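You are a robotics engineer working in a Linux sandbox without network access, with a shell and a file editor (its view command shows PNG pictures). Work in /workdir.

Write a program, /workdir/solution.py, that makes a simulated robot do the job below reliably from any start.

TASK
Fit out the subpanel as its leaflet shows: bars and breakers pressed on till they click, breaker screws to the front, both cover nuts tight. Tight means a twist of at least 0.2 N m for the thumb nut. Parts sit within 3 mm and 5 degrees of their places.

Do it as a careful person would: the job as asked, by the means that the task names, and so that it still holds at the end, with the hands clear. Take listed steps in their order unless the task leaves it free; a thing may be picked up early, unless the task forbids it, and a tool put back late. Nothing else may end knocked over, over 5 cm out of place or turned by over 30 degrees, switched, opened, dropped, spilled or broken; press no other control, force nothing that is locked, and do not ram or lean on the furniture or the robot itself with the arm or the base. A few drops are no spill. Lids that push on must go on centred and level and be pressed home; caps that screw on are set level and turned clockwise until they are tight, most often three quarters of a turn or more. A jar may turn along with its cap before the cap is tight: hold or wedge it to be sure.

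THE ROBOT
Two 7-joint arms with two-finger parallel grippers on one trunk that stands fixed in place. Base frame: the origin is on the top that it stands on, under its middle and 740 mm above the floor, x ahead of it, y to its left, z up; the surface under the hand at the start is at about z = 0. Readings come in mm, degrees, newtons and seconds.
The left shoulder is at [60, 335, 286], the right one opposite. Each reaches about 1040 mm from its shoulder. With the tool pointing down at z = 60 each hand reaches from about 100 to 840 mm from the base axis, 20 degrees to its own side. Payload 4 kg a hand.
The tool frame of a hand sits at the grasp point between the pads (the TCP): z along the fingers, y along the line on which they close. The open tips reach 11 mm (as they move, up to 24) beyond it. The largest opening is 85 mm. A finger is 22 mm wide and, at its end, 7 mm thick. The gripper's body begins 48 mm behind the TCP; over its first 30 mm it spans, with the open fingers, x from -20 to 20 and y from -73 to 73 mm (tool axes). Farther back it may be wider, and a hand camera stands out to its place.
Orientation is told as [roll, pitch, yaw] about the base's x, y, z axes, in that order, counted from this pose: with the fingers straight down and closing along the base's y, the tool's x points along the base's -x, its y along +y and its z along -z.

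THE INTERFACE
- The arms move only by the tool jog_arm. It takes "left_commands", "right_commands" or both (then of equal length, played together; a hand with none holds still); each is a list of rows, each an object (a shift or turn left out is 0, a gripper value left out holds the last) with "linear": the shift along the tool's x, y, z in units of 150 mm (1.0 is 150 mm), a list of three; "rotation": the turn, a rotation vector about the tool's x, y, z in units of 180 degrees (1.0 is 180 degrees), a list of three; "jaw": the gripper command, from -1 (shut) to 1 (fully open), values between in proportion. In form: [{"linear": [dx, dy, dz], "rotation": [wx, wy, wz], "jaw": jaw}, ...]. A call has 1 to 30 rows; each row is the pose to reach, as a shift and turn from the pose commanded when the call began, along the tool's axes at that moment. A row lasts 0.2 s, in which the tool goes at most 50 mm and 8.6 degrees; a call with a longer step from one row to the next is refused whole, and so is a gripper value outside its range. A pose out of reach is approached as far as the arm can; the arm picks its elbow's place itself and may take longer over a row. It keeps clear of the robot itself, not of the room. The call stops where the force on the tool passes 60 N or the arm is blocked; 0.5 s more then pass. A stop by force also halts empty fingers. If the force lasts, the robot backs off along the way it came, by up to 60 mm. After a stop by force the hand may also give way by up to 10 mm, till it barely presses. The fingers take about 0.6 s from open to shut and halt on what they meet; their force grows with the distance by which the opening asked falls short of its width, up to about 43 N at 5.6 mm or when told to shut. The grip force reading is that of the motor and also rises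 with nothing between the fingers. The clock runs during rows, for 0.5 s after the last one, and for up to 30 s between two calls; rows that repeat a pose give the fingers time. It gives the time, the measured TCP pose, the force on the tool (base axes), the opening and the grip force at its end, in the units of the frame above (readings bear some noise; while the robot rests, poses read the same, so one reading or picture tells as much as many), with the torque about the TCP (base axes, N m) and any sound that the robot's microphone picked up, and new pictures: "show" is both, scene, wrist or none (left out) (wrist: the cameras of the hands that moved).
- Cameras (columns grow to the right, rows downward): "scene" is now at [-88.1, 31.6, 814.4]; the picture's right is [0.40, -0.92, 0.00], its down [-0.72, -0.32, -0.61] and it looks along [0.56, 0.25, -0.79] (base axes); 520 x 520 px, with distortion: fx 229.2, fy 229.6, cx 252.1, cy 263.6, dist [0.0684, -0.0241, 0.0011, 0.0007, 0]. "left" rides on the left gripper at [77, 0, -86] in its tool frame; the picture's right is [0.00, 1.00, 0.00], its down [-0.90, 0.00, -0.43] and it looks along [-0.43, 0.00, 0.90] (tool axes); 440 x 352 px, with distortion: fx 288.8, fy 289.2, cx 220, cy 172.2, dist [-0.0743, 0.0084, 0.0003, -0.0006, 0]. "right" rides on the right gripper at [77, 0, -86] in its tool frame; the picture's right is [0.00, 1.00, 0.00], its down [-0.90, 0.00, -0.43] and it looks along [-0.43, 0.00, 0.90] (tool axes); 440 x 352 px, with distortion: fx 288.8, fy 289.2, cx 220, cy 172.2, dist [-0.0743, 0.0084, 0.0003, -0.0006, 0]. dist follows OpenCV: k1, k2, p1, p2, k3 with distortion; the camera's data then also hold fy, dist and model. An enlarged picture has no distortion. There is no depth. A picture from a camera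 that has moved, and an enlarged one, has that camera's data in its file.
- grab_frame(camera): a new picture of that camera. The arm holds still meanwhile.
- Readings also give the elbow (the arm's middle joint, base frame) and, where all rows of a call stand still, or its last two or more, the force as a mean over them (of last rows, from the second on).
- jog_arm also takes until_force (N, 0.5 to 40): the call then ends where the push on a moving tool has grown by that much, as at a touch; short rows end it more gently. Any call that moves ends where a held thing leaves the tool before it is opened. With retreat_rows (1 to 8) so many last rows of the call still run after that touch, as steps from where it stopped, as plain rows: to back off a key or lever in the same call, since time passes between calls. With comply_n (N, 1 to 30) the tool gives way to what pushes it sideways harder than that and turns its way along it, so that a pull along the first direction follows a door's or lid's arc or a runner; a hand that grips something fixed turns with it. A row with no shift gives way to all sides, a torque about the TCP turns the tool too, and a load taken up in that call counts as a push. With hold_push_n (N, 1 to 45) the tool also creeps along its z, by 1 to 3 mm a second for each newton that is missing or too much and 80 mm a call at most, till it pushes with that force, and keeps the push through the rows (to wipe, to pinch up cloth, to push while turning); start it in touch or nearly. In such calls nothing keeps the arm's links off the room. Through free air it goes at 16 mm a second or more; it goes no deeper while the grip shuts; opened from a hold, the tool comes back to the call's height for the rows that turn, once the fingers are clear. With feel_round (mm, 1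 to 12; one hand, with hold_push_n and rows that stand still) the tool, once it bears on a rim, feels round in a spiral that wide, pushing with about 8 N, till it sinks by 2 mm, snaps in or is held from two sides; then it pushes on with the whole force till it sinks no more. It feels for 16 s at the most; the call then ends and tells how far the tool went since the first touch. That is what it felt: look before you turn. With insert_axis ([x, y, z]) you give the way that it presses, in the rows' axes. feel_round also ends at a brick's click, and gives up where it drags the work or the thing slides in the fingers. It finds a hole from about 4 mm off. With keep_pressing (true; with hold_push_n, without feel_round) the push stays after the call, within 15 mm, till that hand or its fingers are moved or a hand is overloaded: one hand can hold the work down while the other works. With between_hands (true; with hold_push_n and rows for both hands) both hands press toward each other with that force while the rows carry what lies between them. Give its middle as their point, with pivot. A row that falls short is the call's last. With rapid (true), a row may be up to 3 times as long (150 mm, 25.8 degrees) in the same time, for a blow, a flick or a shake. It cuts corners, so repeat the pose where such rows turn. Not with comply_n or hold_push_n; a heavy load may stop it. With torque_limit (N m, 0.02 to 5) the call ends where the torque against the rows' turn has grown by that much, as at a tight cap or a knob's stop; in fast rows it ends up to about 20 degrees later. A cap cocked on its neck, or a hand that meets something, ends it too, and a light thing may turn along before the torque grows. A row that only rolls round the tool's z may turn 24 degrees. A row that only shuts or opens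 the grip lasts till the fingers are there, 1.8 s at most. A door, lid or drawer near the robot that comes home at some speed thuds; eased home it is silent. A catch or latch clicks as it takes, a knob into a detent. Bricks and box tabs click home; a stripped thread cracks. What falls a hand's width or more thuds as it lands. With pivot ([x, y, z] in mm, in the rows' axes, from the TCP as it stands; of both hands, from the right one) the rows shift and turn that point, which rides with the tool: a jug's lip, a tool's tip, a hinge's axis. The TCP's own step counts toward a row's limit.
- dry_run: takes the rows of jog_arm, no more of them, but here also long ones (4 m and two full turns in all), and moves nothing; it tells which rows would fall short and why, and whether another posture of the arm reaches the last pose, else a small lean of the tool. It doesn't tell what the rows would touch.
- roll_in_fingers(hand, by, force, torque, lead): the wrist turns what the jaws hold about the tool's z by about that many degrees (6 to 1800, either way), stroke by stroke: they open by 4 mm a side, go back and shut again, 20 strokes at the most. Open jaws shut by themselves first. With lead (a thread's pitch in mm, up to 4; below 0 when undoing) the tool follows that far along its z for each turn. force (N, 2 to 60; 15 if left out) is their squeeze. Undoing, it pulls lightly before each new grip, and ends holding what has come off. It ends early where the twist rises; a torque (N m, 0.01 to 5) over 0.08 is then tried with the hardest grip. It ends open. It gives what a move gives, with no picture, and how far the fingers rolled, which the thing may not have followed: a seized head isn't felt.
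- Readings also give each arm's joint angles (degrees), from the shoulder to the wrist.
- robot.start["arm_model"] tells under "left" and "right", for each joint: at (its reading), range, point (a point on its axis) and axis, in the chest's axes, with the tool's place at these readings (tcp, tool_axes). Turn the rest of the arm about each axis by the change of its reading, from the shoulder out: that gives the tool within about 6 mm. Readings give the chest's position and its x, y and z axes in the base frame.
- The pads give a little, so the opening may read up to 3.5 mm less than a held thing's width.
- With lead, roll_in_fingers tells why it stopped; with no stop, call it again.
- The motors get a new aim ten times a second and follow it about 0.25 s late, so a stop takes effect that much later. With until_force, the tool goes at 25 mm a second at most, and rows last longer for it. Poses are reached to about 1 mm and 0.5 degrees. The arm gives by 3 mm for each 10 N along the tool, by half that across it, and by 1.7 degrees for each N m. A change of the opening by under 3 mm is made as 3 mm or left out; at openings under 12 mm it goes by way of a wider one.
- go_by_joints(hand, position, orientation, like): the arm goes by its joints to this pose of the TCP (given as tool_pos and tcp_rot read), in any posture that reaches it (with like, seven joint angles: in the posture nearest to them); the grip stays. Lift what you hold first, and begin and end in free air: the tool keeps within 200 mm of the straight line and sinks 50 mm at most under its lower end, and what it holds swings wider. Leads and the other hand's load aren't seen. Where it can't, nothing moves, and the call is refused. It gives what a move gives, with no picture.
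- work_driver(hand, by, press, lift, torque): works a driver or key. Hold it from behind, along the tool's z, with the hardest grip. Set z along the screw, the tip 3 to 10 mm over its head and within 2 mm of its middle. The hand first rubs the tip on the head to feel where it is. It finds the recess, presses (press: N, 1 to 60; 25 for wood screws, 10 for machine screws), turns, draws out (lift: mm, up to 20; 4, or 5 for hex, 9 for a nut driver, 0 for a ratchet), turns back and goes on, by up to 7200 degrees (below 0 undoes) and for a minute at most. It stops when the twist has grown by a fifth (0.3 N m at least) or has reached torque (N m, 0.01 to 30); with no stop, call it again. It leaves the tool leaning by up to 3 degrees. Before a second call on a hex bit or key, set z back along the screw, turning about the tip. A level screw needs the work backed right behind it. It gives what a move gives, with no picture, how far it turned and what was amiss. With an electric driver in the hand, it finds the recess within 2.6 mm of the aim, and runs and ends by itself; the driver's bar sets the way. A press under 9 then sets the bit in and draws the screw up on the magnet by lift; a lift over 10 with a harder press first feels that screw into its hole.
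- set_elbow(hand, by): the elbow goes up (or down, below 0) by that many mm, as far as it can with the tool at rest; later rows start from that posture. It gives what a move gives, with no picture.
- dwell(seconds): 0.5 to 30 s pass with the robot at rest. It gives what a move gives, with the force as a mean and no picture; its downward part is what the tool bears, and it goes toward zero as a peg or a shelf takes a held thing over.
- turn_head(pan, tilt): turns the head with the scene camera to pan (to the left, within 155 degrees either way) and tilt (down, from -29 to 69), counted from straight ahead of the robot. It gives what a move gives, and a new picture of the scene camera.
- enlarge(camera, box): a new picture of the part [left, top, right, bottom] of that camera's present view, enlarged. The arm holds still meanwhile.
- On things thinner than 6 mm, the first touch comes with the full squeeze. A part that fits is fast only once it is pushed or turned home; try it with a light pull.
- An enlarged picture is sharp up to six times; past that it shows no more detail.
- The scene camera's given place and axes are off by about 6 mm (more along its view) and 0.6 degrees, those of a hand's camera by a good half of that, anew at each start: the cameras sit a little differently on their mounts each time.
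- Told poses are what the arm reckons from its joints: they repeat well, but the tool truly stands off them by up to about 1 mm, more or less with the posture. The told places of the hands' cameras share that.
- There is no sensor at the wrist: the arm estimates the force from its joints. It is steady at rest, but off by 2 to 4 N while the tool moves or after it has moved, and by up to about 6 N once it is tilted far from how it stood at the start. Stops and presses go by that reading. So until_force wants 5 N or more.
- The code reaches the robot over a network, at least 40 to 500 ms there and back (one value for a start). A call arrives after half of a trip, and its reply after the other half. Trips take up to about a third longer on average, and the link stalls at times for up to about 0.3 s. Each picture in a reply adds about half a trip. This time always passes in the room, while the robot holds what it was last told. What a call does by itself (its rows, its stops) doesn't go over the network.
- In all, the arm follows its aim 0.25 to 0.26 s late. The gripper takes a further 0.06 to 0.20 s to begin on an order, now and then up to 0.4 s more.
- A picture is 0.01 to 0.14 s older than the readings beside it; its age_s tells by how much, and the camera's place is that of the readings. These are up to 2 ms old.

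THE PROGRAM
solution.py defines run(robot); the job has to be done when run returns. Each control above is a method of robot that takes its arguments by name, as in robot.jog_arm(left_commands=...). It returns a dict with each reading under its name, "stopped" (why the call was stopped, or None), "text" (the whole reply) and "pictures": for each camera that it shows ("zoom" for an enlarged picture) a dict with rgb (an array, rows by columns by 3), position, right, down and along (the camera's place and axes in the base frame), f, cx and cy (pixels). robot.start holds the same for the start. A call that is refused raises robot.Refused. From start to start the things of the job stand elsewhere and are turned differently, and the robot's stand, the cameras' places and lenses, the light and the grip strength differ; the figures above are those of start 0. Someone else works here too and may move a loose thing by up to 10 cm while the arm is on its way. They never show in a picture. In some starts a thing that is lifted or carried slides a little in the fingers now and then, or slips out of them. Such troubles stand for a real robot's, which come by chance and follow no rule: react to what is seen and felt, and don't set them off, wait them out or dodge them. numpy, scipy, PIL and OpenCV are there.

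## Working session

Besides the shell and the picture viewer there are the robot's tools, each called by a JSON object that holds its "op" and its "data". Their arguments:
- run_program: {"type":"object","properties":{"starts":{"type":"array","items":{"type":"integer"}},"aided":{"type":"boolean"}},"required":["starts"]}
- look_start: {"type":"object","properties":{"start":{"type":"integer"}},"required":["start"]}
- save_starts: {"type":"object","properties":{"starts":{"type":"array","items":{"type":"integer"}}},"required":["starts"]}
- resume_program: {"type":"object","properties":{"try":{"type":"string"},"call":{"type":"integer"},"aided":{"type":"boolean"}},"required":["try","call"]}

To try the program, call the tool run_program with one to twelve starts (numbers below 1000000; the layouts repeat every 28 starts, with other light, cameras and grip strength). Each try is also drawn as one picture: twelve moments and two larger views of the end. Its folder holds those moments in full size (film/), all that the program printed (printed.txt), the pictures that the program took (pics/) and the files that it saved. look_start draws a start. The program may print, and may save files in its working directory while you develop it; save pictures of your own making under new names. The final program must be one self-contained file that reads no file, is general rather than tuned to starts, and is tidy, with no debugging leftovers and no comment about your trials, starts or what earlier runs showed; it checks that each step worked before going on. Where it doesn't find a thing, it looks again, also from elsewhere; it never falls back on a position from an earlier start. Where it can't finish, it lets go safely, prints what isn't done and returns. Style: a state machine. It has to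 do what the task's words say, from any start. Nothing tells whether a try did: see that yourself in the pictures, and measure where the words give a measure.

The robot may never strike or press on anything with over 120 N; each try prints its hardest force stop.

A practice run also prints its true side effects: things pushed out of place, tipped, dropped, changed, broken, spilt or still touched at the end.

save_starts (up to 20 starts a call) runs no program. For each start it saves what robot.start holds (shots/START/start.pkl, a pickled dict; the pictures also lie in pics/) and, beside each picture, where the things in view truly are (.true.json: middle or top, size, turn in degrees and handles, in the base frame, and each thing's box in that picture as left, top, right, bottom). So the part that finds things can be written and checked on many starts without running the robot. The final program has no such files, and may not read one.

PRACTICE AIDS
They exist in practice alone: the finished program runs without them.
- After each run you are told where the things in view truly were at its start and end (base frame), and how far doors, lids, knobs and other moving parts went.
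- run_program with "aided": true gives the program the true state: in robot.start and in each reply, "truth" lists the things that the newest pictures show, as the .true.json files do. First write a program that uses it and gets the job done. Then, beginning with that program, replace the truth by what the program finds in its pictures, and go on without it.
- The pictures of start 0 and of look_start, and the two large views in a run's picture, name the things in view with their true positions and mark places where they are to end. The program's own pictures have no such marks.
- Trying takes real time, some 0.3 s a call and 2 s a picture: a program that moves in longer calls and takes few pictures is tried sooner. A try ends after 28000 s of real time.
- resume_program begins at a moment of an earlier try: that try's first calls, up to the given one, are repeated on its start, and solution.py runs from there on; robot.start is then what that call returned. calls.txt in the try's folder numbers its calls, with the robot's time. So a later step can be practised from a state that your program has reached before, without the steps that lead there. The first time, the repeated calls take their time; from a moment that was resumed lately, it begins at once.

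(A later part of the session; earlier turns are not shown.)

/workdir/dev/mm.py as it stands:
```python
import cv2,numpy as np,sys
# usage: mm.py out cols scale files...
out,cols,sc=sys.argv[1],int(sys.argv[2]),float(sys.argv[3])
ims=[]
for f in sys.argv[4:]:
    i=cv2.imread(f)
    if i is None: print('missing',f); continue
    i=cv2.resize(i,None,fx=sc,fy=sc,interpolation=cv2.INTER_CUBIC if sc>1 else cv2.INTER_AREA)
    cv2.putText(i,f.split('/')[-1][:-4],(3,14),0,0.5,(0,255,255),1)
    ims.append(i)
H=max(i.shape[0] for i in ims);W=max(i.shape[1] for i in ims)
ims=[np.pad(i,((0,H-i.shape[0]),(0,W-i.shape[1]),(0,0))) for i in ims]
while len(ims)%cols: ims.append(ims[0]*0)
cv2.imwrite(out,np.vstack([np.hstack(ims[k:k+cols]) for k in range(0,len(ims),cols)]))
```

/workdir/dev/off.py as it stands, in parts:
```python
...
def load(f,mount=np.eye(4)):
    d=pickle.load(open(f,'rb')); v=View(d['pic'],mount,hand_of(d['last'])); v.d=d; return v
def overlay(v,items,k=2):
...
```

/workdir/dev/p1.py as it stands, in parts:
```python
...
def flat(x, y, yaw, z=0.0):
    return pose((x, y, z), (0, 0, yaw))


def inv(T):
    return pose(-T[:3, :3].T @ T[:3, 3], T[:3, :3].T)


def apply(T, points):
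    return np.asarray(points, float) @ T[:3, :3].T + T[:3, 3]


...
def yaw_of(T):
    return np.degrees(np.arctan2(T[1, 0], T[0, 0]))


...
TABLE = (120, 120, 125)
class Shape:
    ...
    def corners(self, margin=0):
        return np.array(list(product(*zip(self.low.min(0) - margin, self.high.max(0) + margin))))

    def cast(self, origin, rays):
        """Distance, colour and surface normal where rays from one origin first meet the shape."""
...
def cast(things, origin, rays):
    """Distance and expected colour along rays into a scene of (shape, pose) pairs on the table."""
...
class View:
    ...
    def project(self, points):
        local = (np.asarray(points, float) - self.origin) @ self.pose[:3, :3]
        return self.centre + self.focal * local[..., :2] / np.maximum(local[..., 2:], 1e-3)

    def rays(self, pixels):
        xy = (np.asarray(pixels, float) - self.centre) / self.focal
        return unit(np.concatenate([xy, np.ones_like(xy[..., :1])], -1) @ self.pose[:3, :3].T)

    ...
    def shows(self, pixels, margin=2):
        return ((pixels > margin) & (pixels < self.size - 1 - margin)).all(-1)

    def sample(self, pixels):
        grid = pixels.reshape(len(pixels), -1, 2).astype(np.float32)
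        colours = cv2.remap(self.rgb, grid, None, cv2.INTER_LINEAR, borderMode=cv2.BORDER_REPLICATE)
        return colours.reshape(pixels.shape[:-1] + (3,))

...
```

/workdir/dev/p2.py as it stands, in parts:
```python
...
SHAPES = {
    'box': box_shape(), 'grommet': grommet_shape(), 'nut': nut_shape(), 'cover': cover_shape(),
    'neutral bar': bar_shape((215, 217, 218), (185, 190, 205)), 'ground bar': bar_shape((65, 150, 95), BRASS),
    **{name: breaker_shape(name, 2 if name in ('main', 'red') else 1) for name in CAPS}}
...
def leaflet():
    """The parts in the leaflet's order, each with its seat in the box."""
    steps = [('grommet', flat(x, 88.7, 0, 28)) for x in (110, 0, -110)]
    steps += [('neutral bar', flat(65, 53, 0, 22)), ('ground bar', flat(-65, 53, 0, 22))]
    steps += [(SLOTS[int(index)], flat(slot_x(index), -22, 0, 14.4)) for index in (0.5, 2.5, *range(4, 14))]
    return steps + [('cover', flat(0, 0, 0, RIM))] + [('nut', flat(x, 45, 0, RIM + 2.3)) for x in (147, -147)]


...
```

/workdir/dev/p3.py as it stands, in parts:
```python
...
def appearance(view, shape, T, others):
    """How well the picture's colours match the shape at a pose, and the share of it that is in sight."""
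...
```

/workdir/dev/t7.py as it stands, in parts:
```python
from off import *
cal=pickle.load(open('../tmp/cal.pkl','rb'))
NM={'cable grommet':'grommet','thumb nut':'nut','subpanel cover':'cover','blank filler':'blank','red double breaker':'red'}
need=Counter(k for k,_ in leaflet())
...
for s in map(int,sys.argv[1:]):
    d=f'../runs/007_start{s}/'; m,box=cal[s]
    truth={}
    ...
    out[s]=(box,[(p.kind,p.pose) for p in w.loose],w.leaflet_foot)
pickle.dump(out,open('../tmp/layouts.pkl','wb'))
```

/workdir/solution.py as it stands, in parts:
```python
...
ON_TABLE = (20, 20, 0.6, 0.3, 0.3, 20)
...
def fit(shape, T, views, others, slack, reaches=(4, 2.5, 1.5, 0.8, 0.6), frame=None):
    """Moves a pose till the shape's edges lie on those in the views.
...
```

View /workdir/tmp/m.png

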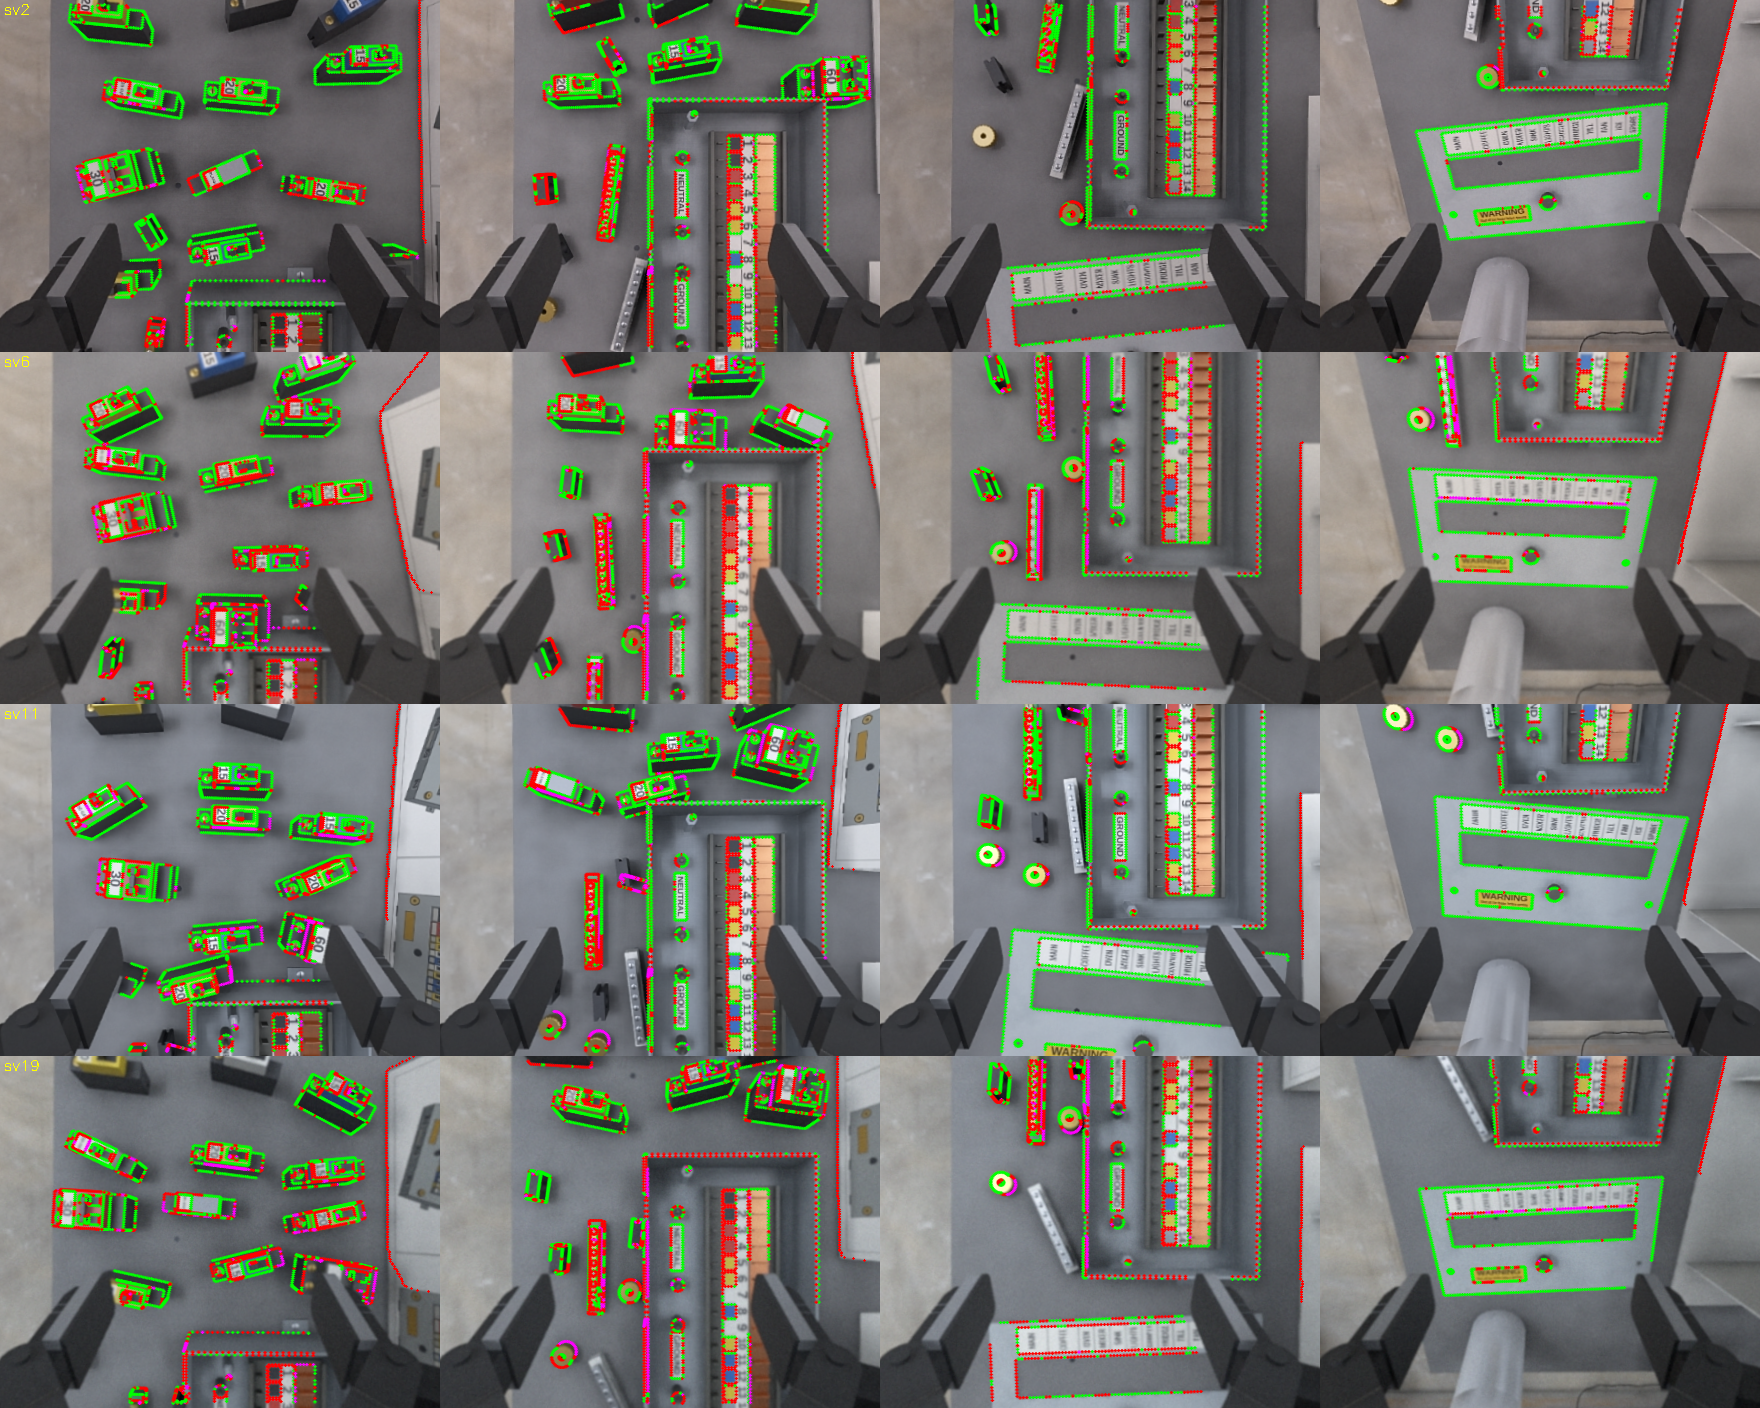

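```bash
cd /workdir/dev; python t3.py 2 11 2>&1 | head -70
```

```text
2 time 17.202691793441772 71
  T grommet (774.0, 348.0) s3 1.00 0.83 v1.0 e1.4
  T grommet (621.0, 425.0) s2 0.99 0.86 v1.0 e1.2
  T grommet (551.0, 409.0) 
  T cover (251.0, 256.0) s0 0.99 0.87 v1.0 e1.7
  T neutral bar (488.0, 328.0) s1 0.36 0.52 v1.0 e3.8 | s2 0.54 0.42 v1.0 e0.6
  T ground bar (616.0, 351.0) s1 0.82 0.76 v0.7 e2.2 | s2 0.47 0.70 v1.0 e0.7
  T main (737.0, 108.0) s2 0.69 0.81 v0.9 e1.9
  T red (837.0, 378.0) s3 0.81 0.72 v1.0 e1.6
  T yellow (920.0, 250.0) s3 0.90 0.88 v1.0 e1.8
  T yellow (729.0, 379.0) s2 0.84 0.85 v1.0 e1.5
  T white (1021.0, 228.0) 
  T blue (764.0, 266.0) s2 0.89 0.88 v1.0 e1.7 | s3 0.91 0.87 v1.0 e1.5
  T white (918.0, 353.0) s3 0.79 0.86 v1.0 e1.5
  T yellow (822.0, 163.0) s3 0.72 0.81 v1.0 e1.6
  T blue (1011.0, 135.0) 
  T blue (953.0, 125.0) s3 0.89 0.89 v1.0 e2.3
  F yellow s3 [1001.  388.] -6 0.90 0.92 v0.9  90.3
  F white s3 [921. 249.] -5 0.88 0.75 v1.0 yellow 1.8
  F blank s3 [841. 266.] 23 0.73 0.82 v1.0  76.6
  F nut s1 [394. 324.] 0 0.79 0.72 v1.0  93.7
  F nut s2 [846. 126.] 0 0.59 0.79 v0.3  43.9
  F red s2 [738. 106.] 2 0.64 0.62 v0.9 main 1.9
  F nut s1 [483. 425.] 0 0.70 0.53 v1.0  70.0
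11 time 16.719367265701294 83
  T grommet (644.0, 334.0) 
  T grommet (494.0, 361.0) 
  T grommet (513.0, 419.0) s1 0.84 0.84 v1.0 e0.6
  T cover (268.0, 241.0) s0 0.99 0.86 v1.0 e0.7
  T neutral bar (497.0, 320.0) 
  T ground bar (586.0, 371.0) s1 0.80 0.74 v1.0 e1.6 | s2 0.65 0.73 v1.0 e0.6
  T main (768.0, 163.0) s2 0.74 0.80 v1.0 e0.8
  T red (837.0, 361.0) s3 0.75 0.75 v1.0 e0.3
  T yellow (898.0, 256.0) s3 0.72 0.83 v1.0 e0.9
  T yellow (729.0, 299.0) s2 0.75 0.70 v0.9 e0.6 | s3 0.74 0.77 v1.0 e0.6
  T white (1017.0, 230.0) 
  T blue (774.0, 266.0) s2 0.86 0.86 v1.0 e1.2 | s3 0.88 0.79 v1.0 e1.0
  T white (911.0, 395.0) s3 0.74 0.84 v1.0 e1.1
  T yellow (837.0, 168.0) s3 0.67 0.78 v1.0 e0.4
  T blue (939.0, 254.0) s3 0.86 0.87 v1.0 e1.1
  T blue (888.0, 151.0) s3 0.76 0.85 v1.0 e0.6
  F blank s2 [735. 399.] -19 0.70 0.82 v1.0  99.8
  F nut s1 [441. 367.] -1 0.72 0.74 v1.0  53.6
  F white s3 [775. 267.] 5 0.81 0.62 v1.0 blue 1.0
  F white s2 [760. 165.] -14 0.64 0.76 v1.0 main 8.7
  F white s3 [899. 257.] -3 0.69 0.69 v1.0 yellow 0.9
  F red s2 [769. 163.] -14 0.74 0.64 v1.0 main 0.8
  F ground bar s1 [612. 371.] -1 0.72 0.64 v0.7  25.7
```

```bash
cd /workdir; python dev/mm.py tmp/m.png 4 1 runs/007_start{0,2,6,11,13,18,19}/s1a.png runs/007_start13/s2a.png
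```

```text
(no output)
```

View /workdir/tmp/m.png

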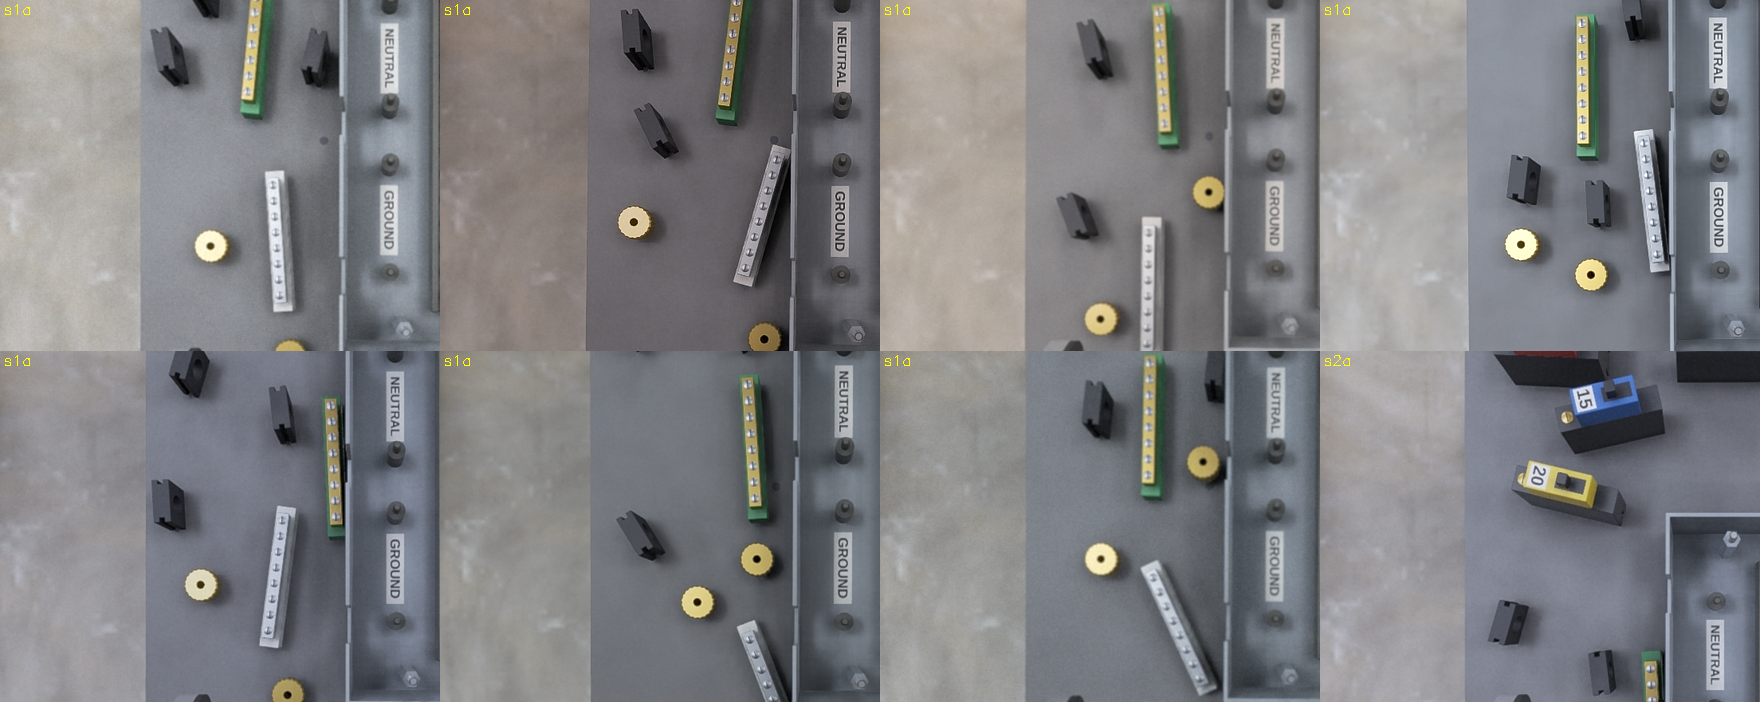

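```bash
cd /workdir/dev; cat > t8.py <<'EOF'
from off import *
from collections import defaultdict
cal=pickle.load(open('../tmp/cal.pkl','rb')); lay=pickle.load(open('../tmp/layouts.pkl','rb'))
NM={'cable grommet':'grommet','thumb nut':'nut','subpanel cover':'cover','blank filler':'blank','red double breaker':'red'}
col=defaultdict(list); sc=defaultdict(list); ref={}
for s in lay:
    d=f'../runs/007_start{s}/'; m,box=cal[s]
    truth={}
    for f in glob.glob(d+'*.pkl'):
        for t in pickle.load(open(f,'rb'))['truth'] or []:
            truth[tuple(t['centre'][:2])]=(NM.get(t['name'],t['name'].replace(' breaker','')),t['yaw'])
    parts=[(k,flat(*c,y+180)) for c,(k,y) in truth.items()]
    parts+=[(k,T) for k,T in lay[s][1] if all(np.hypot(*(T[:2,3]-c))>20 for c in truth)]
    if s==2: parts.append(('nut',flat(483,425,0)))
    if s==13: parts.append(('nut',flat(487,422,0)))
    ref[s]=(box,parts,lay[s][2]); print(s,dict(Counter(k for k,_ in leaflet())-Counter(k for k,_ in parts)))
    for n in ('s1a','s2a','s2b','s3a','s3b','s0a'):
        v=load(d+n+'.pkl',m); v.grey=load(d+n[:2]+'.pkl',m).grey
        for k,T in parts:
            oth=[(SHAPES['box'],box)]+[(SHAPES[a],b) for a,b in parts if b is not T]
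            if appearance(v,SHAPES[k],T,oth)[1]<0.7: continue
            T,sup=fit(SHAPES[k],T,[v],oth,ON_TABLE); sc[k].append((sup,appearance(v,SHAPES[k],T,oth)[0]))
            c=v.project(apply(T,SHAPES[k].corners())); px=np.stack(np.meshgrid(*(np.arange(a,b,1.) for a,b in zip(c.min(0),c.max(0)))),-1).reshape(-1,2); px=px[v.shows(px)]
            r=v.rays(px); dist,cc,nn=SHAPES[k].cast(apply(inv(T),v.origin),r@T[:3,:3]); d2,_=cast(oth+v.hand,v.origin,r)
            ok=np.isfinite(dist)&(dist<d2); rgb=v.sample(px[:30000])[:,0] if len(px)<30000 else v.rgb[px[:,1].astype(int),px[:,0].astype(int)]
            for u in set(map(tuple,cc[ok])):
                for top in (True,False):
                    w=ok&(cc==u).all(1)&((nn[:,2]>0.5)==top)
                    if w.sum()>25: col[k,u,top].append(np.median(rgb[w],0)*np.array(TABLE)/v.grey)
pickle.dump(ref,open('../tmp/ref.pkl','wb'))
for key in sorted(col): a=np.array(col[key]); print(key[0],np.int32(key[1]),'top' if key[2] else 'side',len(a),np.median(a,0).round(),np.percentile(a.mean(1),[10,90]).round())
for k,a in sc.items(): print(k,len(a),np.percentile(a,[0,10,50],axis=0).T.round(2).tolist())
EOF
python t8.py
```

```text
0 {}
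2 {}
6 {}
11 {'yellow': 1}
13 {}
18 {}
19 {}
blank [70 70 76] side 4 [70. 68. 67.] [41. 82.]
blank [70 70 76] top 12 [81. 81. 82.] [73. 94.]
blank [165 172 188] side 4 [109. 106. 104.] [ 72. 123.]
blank [165 172 188] top 12 [170. 165. 163.] [153. 190.]
blank [225 225 228] top 12 [223. 219. 219.] [200. 260.]
blue [ 65 120 205] side 36 [43. 43. 43.] [35. 68.]
blue [ 65 120 205] top 36 [83. 81. 82.] [75. 94.]
blue [70 70 76] side 36 [41. 41. 41.] [33. 68.]
blue [70 70 76] top 36 [73. 72. 72.] [65. 84.]
blue [205 175  90] top 35 [155. 153. 153.] [143. 173.]
blue [225 225 228] top 36 [206. 203. 200.] [187. 229.]
grommet [80 80 88] side 32 [36. 35. 35.] [27. 42.]
grommet [80 80 88] top 32 [82. 82. 81.] [73. 92.]
ground bar [ 65 150  95] side 9 [49. 48. 47.] [38. 54.]
ground bar [ 65 150  95] top 9 [62. 61. 62.] [49. 69.]
ground bar [195 198 208] top 9 [179. 179. 183.] [162. 196.]
ground bar [205 175  90] side 9 [68. 67. 67.] [56. 97.]
ground bar [205 175  90] top 9 [197. 196. 194.] [171. 210.]
main [70 70 76] side 7 [43. 42. 40.] [35. 52.]
main [70 70 76] top 7 [79. 76. 76.] [74. 91.]
main [95 97 97] side 7 [56. 55. 52.] [46. 60.]
main [95 97 97] top 7 [100.  97. 100.] [ 96. 110.]
main [205 175  90] top 7 [154. 154. 152.] [144. 162.]
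main [225 225 228] top 7 [221. 214. 211.] [201. 231.]
neutral bar [185 190 205] side 9 [100.  98.  97.] [ 77. 120.]
neutral bar [185 190 205] top 9 [187. 189. 194.] [170. 212.]
neutral bar [195 198 208] top 9 [162. 161. 164.] [153. 189.]
neutral bar [215 217 218] side 9 [82. 79. 79.] [ 50. 110.]
neutral bar [215 217 218] top 9 [131. 130. 129.] [113. 142.]
nut [40 30 15] top 21 [68. 66. 67.] [34. 99.]
nut [205 175  90] side 21 [79. 79. 80.] [64. 97.]
nut [205 175  90] top 21 [222. 214. 213.] [164. 247.]
red [70 70 76] side 7 [53. 51. 51.] [48. 66.]
red [70 70 76] top 7 [108. 108. 108.] [ 90. 119.]
red [205  70  72] side 7 [131. 130. 129.] [112. 142.]
red [205  70  72] top 7 [192. 190. 190.] [171. 217.]
red [205 175  90] top 7 [195. 189. 188.] [183. 223.]
red [225 225 228] top 7 [226. 221. 220.] [203. 258.]
white [70 70 76] side 16 [45. 44. 42.] [31. 64.]
white [70 70 76] top 16 [85. 82. 83.] [ 69. 106.]
white [200 200 200] side 16 [124. 124. 124.] [ 96. 144.]
white [200 200 200] top 16 [217. 214. 214.] [192. 248.]
white [205 175  90] top 14 [164. 160. 158.] [149. 199.]
white [225 225 228] top 16 [226. 222. 222.] [201. 259.]
yellow [70 70 76] side 38 [55. 53. 52.] [40. 62.]
yellow [70 70 76] top 38 [82. 82. 82.] [72. 97.]
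yellow [205 175  90] top 37 [166. 163. 162.] [146. 200.]
yellow [215 200  75] side 38 [114. 112. 113.] [ 89. 139.]
yellow [215 200  75] top 38 [210. 206. 206.] [189. 238.]
yellow [225 225 228] top 38 [222. 220. 218.] [202. 249.]
grommet 32 [[0.6, 0.66, 0.9], [0.12, 0.42, 0.8]]
neutral bar 9 [[0.4, 0.43, 0.5], [0.47, 0.49, 0.62]]
ground bar 9 [[0.47, 0.55, 0.71], [0.56, 0.62, 0.75]]
nut 21 [[0.15, 0.61, 0.69], [0.2, 0.51, 0.65]]
yellow 38 [[0.65, 0.75, 0.88], [0.8, 0.81, 0.86]]
blue 36 [[0.64, 0.67, 0.89], [0.77, 0.81, 0.88]]
main 7 [[0.6, 0.67, 0.76], [0.71, 0.74, 0.83]]
red 7 [[0.67, 0.68, 0.75], [0.72, 0.72, 0.75]]
white 16 [[0.68, 0.77, 0.83], [0.77, 0.84, 0.9]]
blank 12 [[0.53, 0.56, 0.7], [0.8, 0.81, 0.84]]
```

```bash
cd /workdir/dev; sed -i 's/rgb=v.sample(px\[:30000\])\[:,0\] if len(px)<30000 else v.rgb/rgb=v.rgb/' t8.py; python t8.py | sed -n '8,75p' | awk '{printf "%s | ", $0; if (NR%2==0) print ""}'
```

```text
blank [70 70 76] side 4 [70. 71. 76.] [42. 91.] | blank [70 70 76] top 12 [81. 82. 89.] [78. 99.] | 
blank [165 172 188] side 4 [116. 120. 126.] [ 74. 156.] | blank [165 172 188] top 12 [170. 174. 186.] [160. 197.] | 
blank [225 225 228] top 12 [223. 222. 223.] [199. 257.] | blue [ 65 120 205] side 36 [ 43.  64. 104.] [54. 89.] | 
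blue [ 65 120 205] top 36 [ 83. 118. 182.] [119. 139.] | blue [70 70 76] side 36 [41. 42. 45.] [36. 72.] | 
blue [70 70 76] top 36 [73. 75. 83.] [71. 91.] | blue [205 175  90] top 35 [155. 135.  91.] [120. 143.] | 
blue [225 225 228] top 36 [212. 212. 221.] [195. 239.] | grommet [80 80 88] side 32 [36. 37. 39.] [30. 47.] | 
grommet [80 80 88] top 32 [83. 83. 90.] [77. 96.] | ground bar [ 65 150  95] side 9 [47. 70. 56.] [48. 67.] | 
ground bar [ 65 150  95] top 9 [63. 93. 71.] [62. 83.] | ground bar [195 198 208] top 9 [179. 174. 160.] [162. 187.] | 
ground bar [205 175  90] side 9 [82. 80. 48.] [ 54. 104.] | ground bar [205 175  90] top 9 [198. 183. 125.] [143. 178.] | 
main [70 70 76] side 7 [43. 43. 46.] [37. 53.] | main [70 70 76] top 7 [79. 79. 86.] [75. 92.] | 
main [95 97 97] side 7 [54. 54. 53.] [47. 57.] | main [95 97 97] top 7 [100. 100. 102.] [ 96. 111.] | 
main [205 175  90] top 7 [156. 136.  88.] [119. 133.] | main [225 225 228] top 7 [221. 217. 221.] [201. 231.] | 
neutral bar [185 190 205] side 9 [107. 109. 117.] [ 94. 132.] | neutral bar [185 190 205] top 9 [188. 188. 200.] [178. 214.] | 
neutral bar [195 198 208] top 9 [169. 170. 179.] [167. 197.] | neutral bar [215 217 218] side 9 [87. 88. 92.] [ 64. 117.] | 
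neutral bar [215 217 218] top 9 [119. 122. 127.] [115. 134.] | nut [40 30 15] top 21 [58. 47.  9.] [11. 70.] | 
nut [205 175  90] side 21 [87. 75. 55.] [58. 81.] | nut [205 175  90] top 21 [223. 200. 141.] [131. 219.] | 
red [70 70 76] side 7 [53. 54. 58.] [50. 65.] | red [70 70 76] top 7 [108. 107. 115.] [ 94. 120.] | 
red [205  70  72] side 7 [133.  52.  49.] [68. 84.] | red [205  70  72] top 7 [192. 126. 129.] [134. 165.] | 
red [205 175  90] top 7 [196. 174. 131.] [157. 184.] | red [225 225 228] top 7 [227. 220. 225.] [206. 254.] | 
white [70 70 76] side 16 [45. 45. 48.] [34. 64.] | white [70 70 76] top 16 [85. 86. 90.] [ 72. 109.] | 
white [200 200 200] side 16 [124. 125. 128.] [100. 145.] | white [200 200 200] top 16 [218. 217. 221.] [197. 248.] | 
white [205 175  90] top 14 [163. 141.  93.] [124. 169.] | white [225 225 228] top 16 [226. 225. 226.] [206. 259.] | 
yellow [70 70 76] side 38 [55. 54. 57.] [41. 62.] | yellow [70 70 76] top 38 [82. 83. 82.] [74. 97.] | 
yellow [205 175  90] top 37 [164. 144.  96.] [121. 162.] | yellow [215 200  75] side 38 [115. 103.  52.] [ 75. 108.] | 
yellow [215 200  75] top 38 [211. 193. 100.] [155. 189.] | yellow [225 225 228] top 38 [222. 218. 206.] [194. 245.] | 
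grommet 32 [[0.6, 0.66, 0.9], [0.12, 0.42, 0.8]] | neutral bar 9 [[0.4, 0.43, 0.5], [0.47, 0.49, 0.62]] | 
ground bar 9 [[0.47, 0.55, 0.71], [0.56, 0.62, 0.75]] | nut 21 [[0.15, 0.61, 0.69], [0.2, 0.51, 0.65]] | 
yellow 38 [[0.65, 0.75, 0.88], [0.8, 0.81, 0.86]] | blue 36 [[0.64, 0.67, 0.89], [0.77, 0.81, 0.88]] | 
main 7 [[0.6, 0.67, 0.76], [0.71, 0.74, 0.83]] | red 7 [[0.67, 0.68, 0.75], [0.72, 0.72, 0.75]] | 
white 16 [[0.68, 0.77, 0.83], [0.77, 0.84, 0.9]] | blank 12 [[0.53, 0.56, 0.7], [0.8, 0.81, 0.84]] | 
```

```bash
cd /workdir/dev; cat > t9.py <<'EOF'
from off import *
cal=pickle.load(open('../tmp/cal.pkl','rb')); ref=pickle.load(open('../tmp/ref.pkl','rb'))
ims=[]
for s,n,kind in [(0,'s1a','neutral bar'),(2,'s1a','neutral bar'),(11,'s1a','neutral bar'),(13,'s1a','neutral bar'),(19,'s1a','neutral bar'),(11,'s1a','ground bar'),(13,'s1a','ground bar'),(18,'s1a','ground bar')]:
    box,parts,_=ref[s]; v=load(f'../runs/007_start{s}/{n}.pkl',cal[s][0])
    k,T=[p for p in parts if p[0]==kind][0]
    oth=[(SHAPES['box'],box)]+[(SHAPES[a],b) for a,b in parts if b is not T]
    T2,sup=fit(SHAPES[k],T,[v],oth,ON_TABLE); print(s,(T2-T)[:3,3],yaw_of(T2)-yaw_of(T),sup,appearance(v,SHAPES[k],T2,oth))
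    im=overlay(v,[(SHAPES[k],T2)],5); c=np.int32(v.project(T2[:3,3])*5).clip((110,400),(2200-110,1760-400))
    ims.append(im[c[1]-400:c[1]+400,c[0]-110:c[0]+110])
cv2.imwrite('../tmp/m.png',np.hstack(ims))
EOF
python t9.py
```

```text
0 [-0.91 -1.11 -0.05] -0.5643567130581699 0.512280701754386 (0.7356864983971085, 1.0)
2 [ 0.86 -1.15  0.03] 0.2924134993867664 0.45390070921985815 (0.49063785554973294, 0.9968652037617555)
11 [0.73 0.26 0.08] -0.4626028161634004 0.40168539325842695 (0.4689397908599292, 1.0)
13 [-1.29 -0.38  0.01] -0.3902537466276508 0.7263157894736842 (0.7242509097890587, 1.0)
19 [ 0.38 -1.28  0.11] 0.11398664731556707 0.4381625441696113 (0.6171204125582287, 1.0)
11 [1.79 0.35 0.15] 0.025805532923567253 0.6297117516629712 (0.7762901498494491, 1.0)
13 [-0.5  -0.4   0.18] -0.4777398345826982 0.7142857142857143 (0.5641361727417452, 0.978981406628941)
18 [-0.19  0.67  0.14] -0.2760073010904467 0.474835886214442 (0.6387790640265724, 1.0)Traceback (most recent call last):
  File "/workdir/dev/t9.py", line 11, in <module>
    cv2.imwrite('../tmp/m.png',np.hstack(ims))
                               ~~~~~~~~~^^^^^
    return _nx.concatenate(arrs, 1, dtype=dtype, casting=casting)
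           ~~~~~~~~~~~~~~~^^^^^^^^^^^^^^^^^^^^^^^^^^^^^^^^^^^^^^^
ValueError: all the input array dimensions except for the concatenation axis must match exactly, but along dimension 0, the array at index 0 has size 800 and the array at index 4 has size 795
```

View /workdir/tmp/m.png

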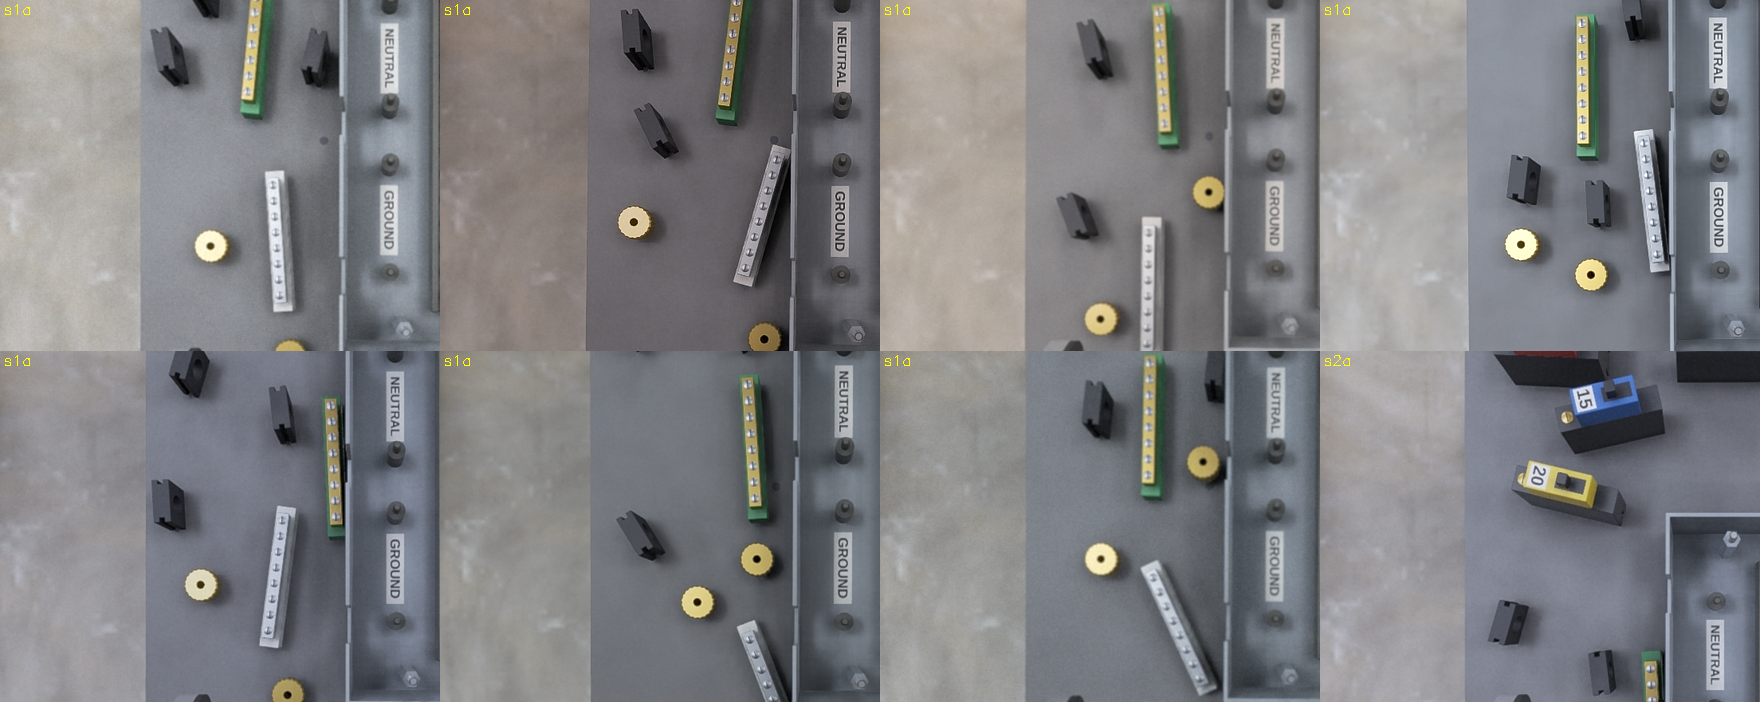

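```bash
cd /workdir/dev; python - <<'EOF'
s=open('t9.py').read()
s=s.replace("ims.append(im[c[1]-400:c[1]+400,c[0]-110:c[0]+110])","raw=overlay(v,[],5); ims.append(np.vstack([cv2.resize(i[c[1]-400:c[1]+400,c[0]-110:c[0]+110],(220,800)) for i in (im,raw)]))")
open('t9.py','w').write(s)
EOF
python t9.py >/dev/null
```

```text
(no output)
```

View /workdir/tmp/m.png

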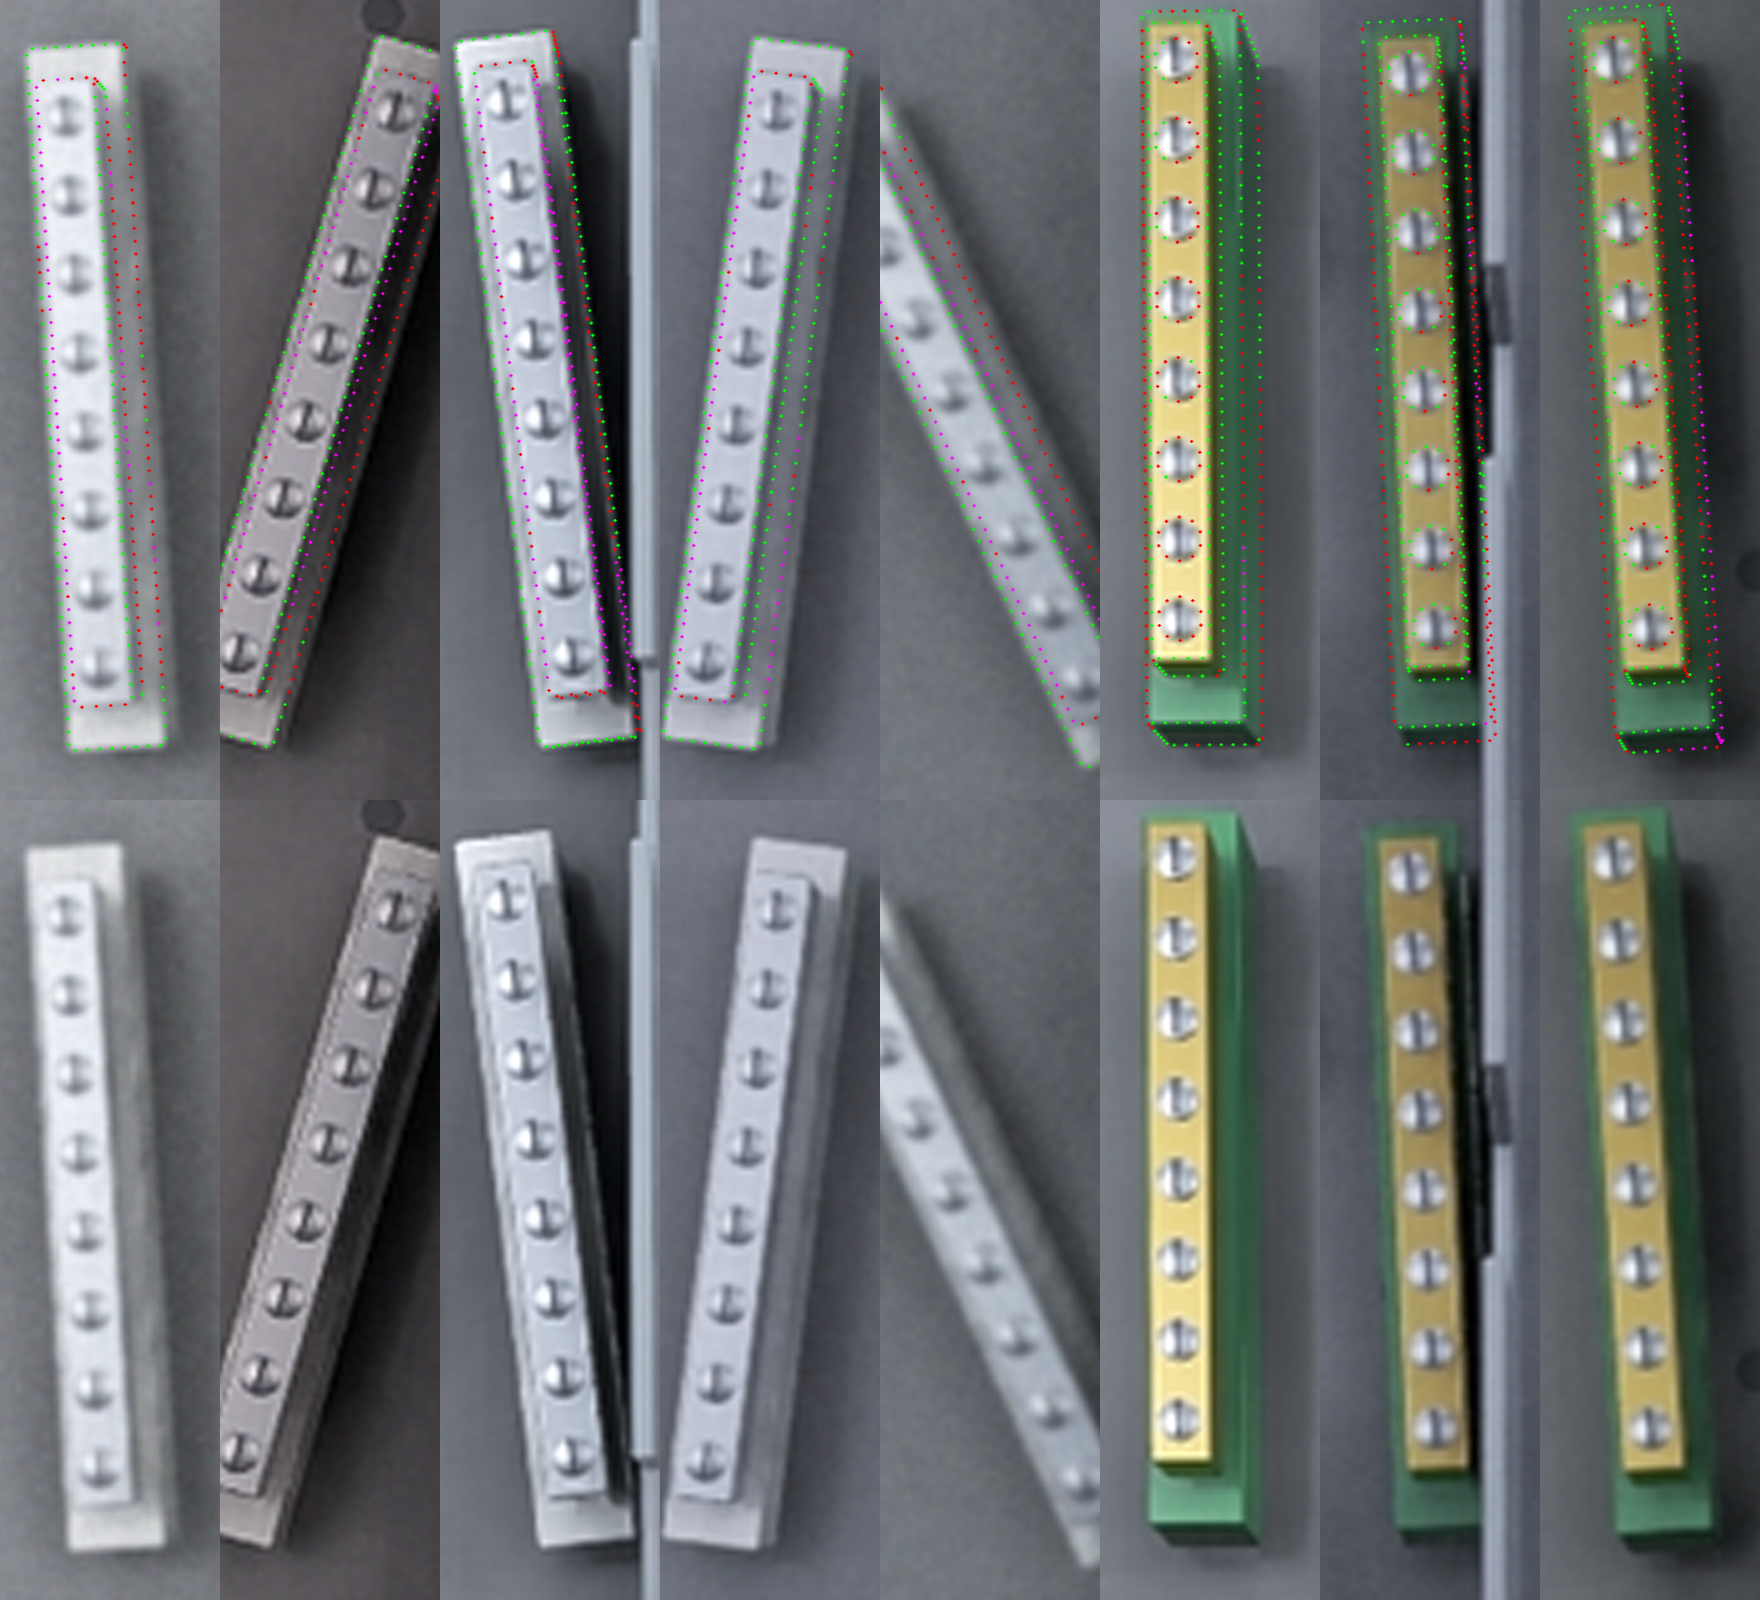

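```bash
cd /workdir; ls runs/01[0-7]_start0/*.pkl | tr '\n' ' '; python - <<'EOF'
import pickle,glob,cv2,numpy as np
ims=[]
for f in sorted(glob.glob('runs/01[0-7]_start0/[nu]*_[ph][ro]*.pkl'))+['runs/017_start0/n_r0.pkl','runs/017_start0/n_r3.pkl']:
    d=pickle.load(open(f,'rb')); print(f); ims.append(cv2.resize(d['view']['rgb'][...,::-1],(300,240)))
cv2.imwrite('tmp/m.png',np.hstack(ims))
EOF
```

```text
runs/010_start0/g_after.pkl runs/010_start0/g_hover.pkl runs/010_start0/g_pre.pkl runs/010_start0/n_after.pkl runs/010_start0/n_hover.pkl runs/010_start0/n_pre.pkl runs/012_start0/m_after.pkl runs/012_start0/m_hover.pkl runs/012_start0/m_pre.pkl runs/012_start0/r_after.pkl runs/012_start0/r_hover.pkl runs/012_start0/r_pre.pkl runs/012_start0/y_after.pkl runs/012_start0/y_hover.pkl runs/012_start0/y_pre.pkl runs/013_start0/c2_hover.pkl runs/013_start0/c_after.pkl runs/013_start0/c_hover.pkl runs/013_start0/c_lift.pkl runs/013_start0/c_pre.pkl runs/013_start0/full.pkl runs/013_start0/n_hover.pkl runs/013_start0/n_pre.pkl runs/014_start0/c2_hover.pkl runs/014_start0/c_after.pkl runs/014_start0/c_hover.pkl runs/014_start0/c_lift.pkl runs/014_start0/c_pre.pkl runs/014_start0/n_hover.pkl runs/014_start0/n_pre.pkl runs/014_start0/n_r1.pkl runs/014_start0/n_r2.pkl runs/014_start0/n_r3.pkl runs/014_start0/n_r4.pkl runs/015_start0/drag.pkl runs/015_start0/g_hover.pkl runs/015_start0/g_pre.pkl runs/015_start0/n_hover.pkl runs/015_start0/n_pre.pkl runs/015_start0/u_hover.pkl runs/015_start0/u_pre.pkl runs/015_start0/y_hover.pkl runs/015_start0/y_pre.pkl runs/017_start0/n_r0.pkl runs/017_start0/n_r1.pkl runs/017_start0/n_r2.pkl runs/017_start0/n_r3.pkl runs/017_start0/u_pre.pkl runs/010_start0/n_hover.pkl
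runs/010_start0/n_pre.pkl
runs/013_start0/n_hover.pkl
runs/013_start0/n_pre.pkl
runs/014_start0/n_hover.pkl
runs/014_start0/n_pre.pkl
runs/015_start0/n_hover.pkl
runs/015_start0/n_pre.pkl
runs/015_start0/u_hover.pkl
runs/015_start0/u_pre.pkl
runs/017_start0/u_pre.pkl
runs/017_start0/n_r0.pkl
runs/017_start0/n_r3.pkl
```

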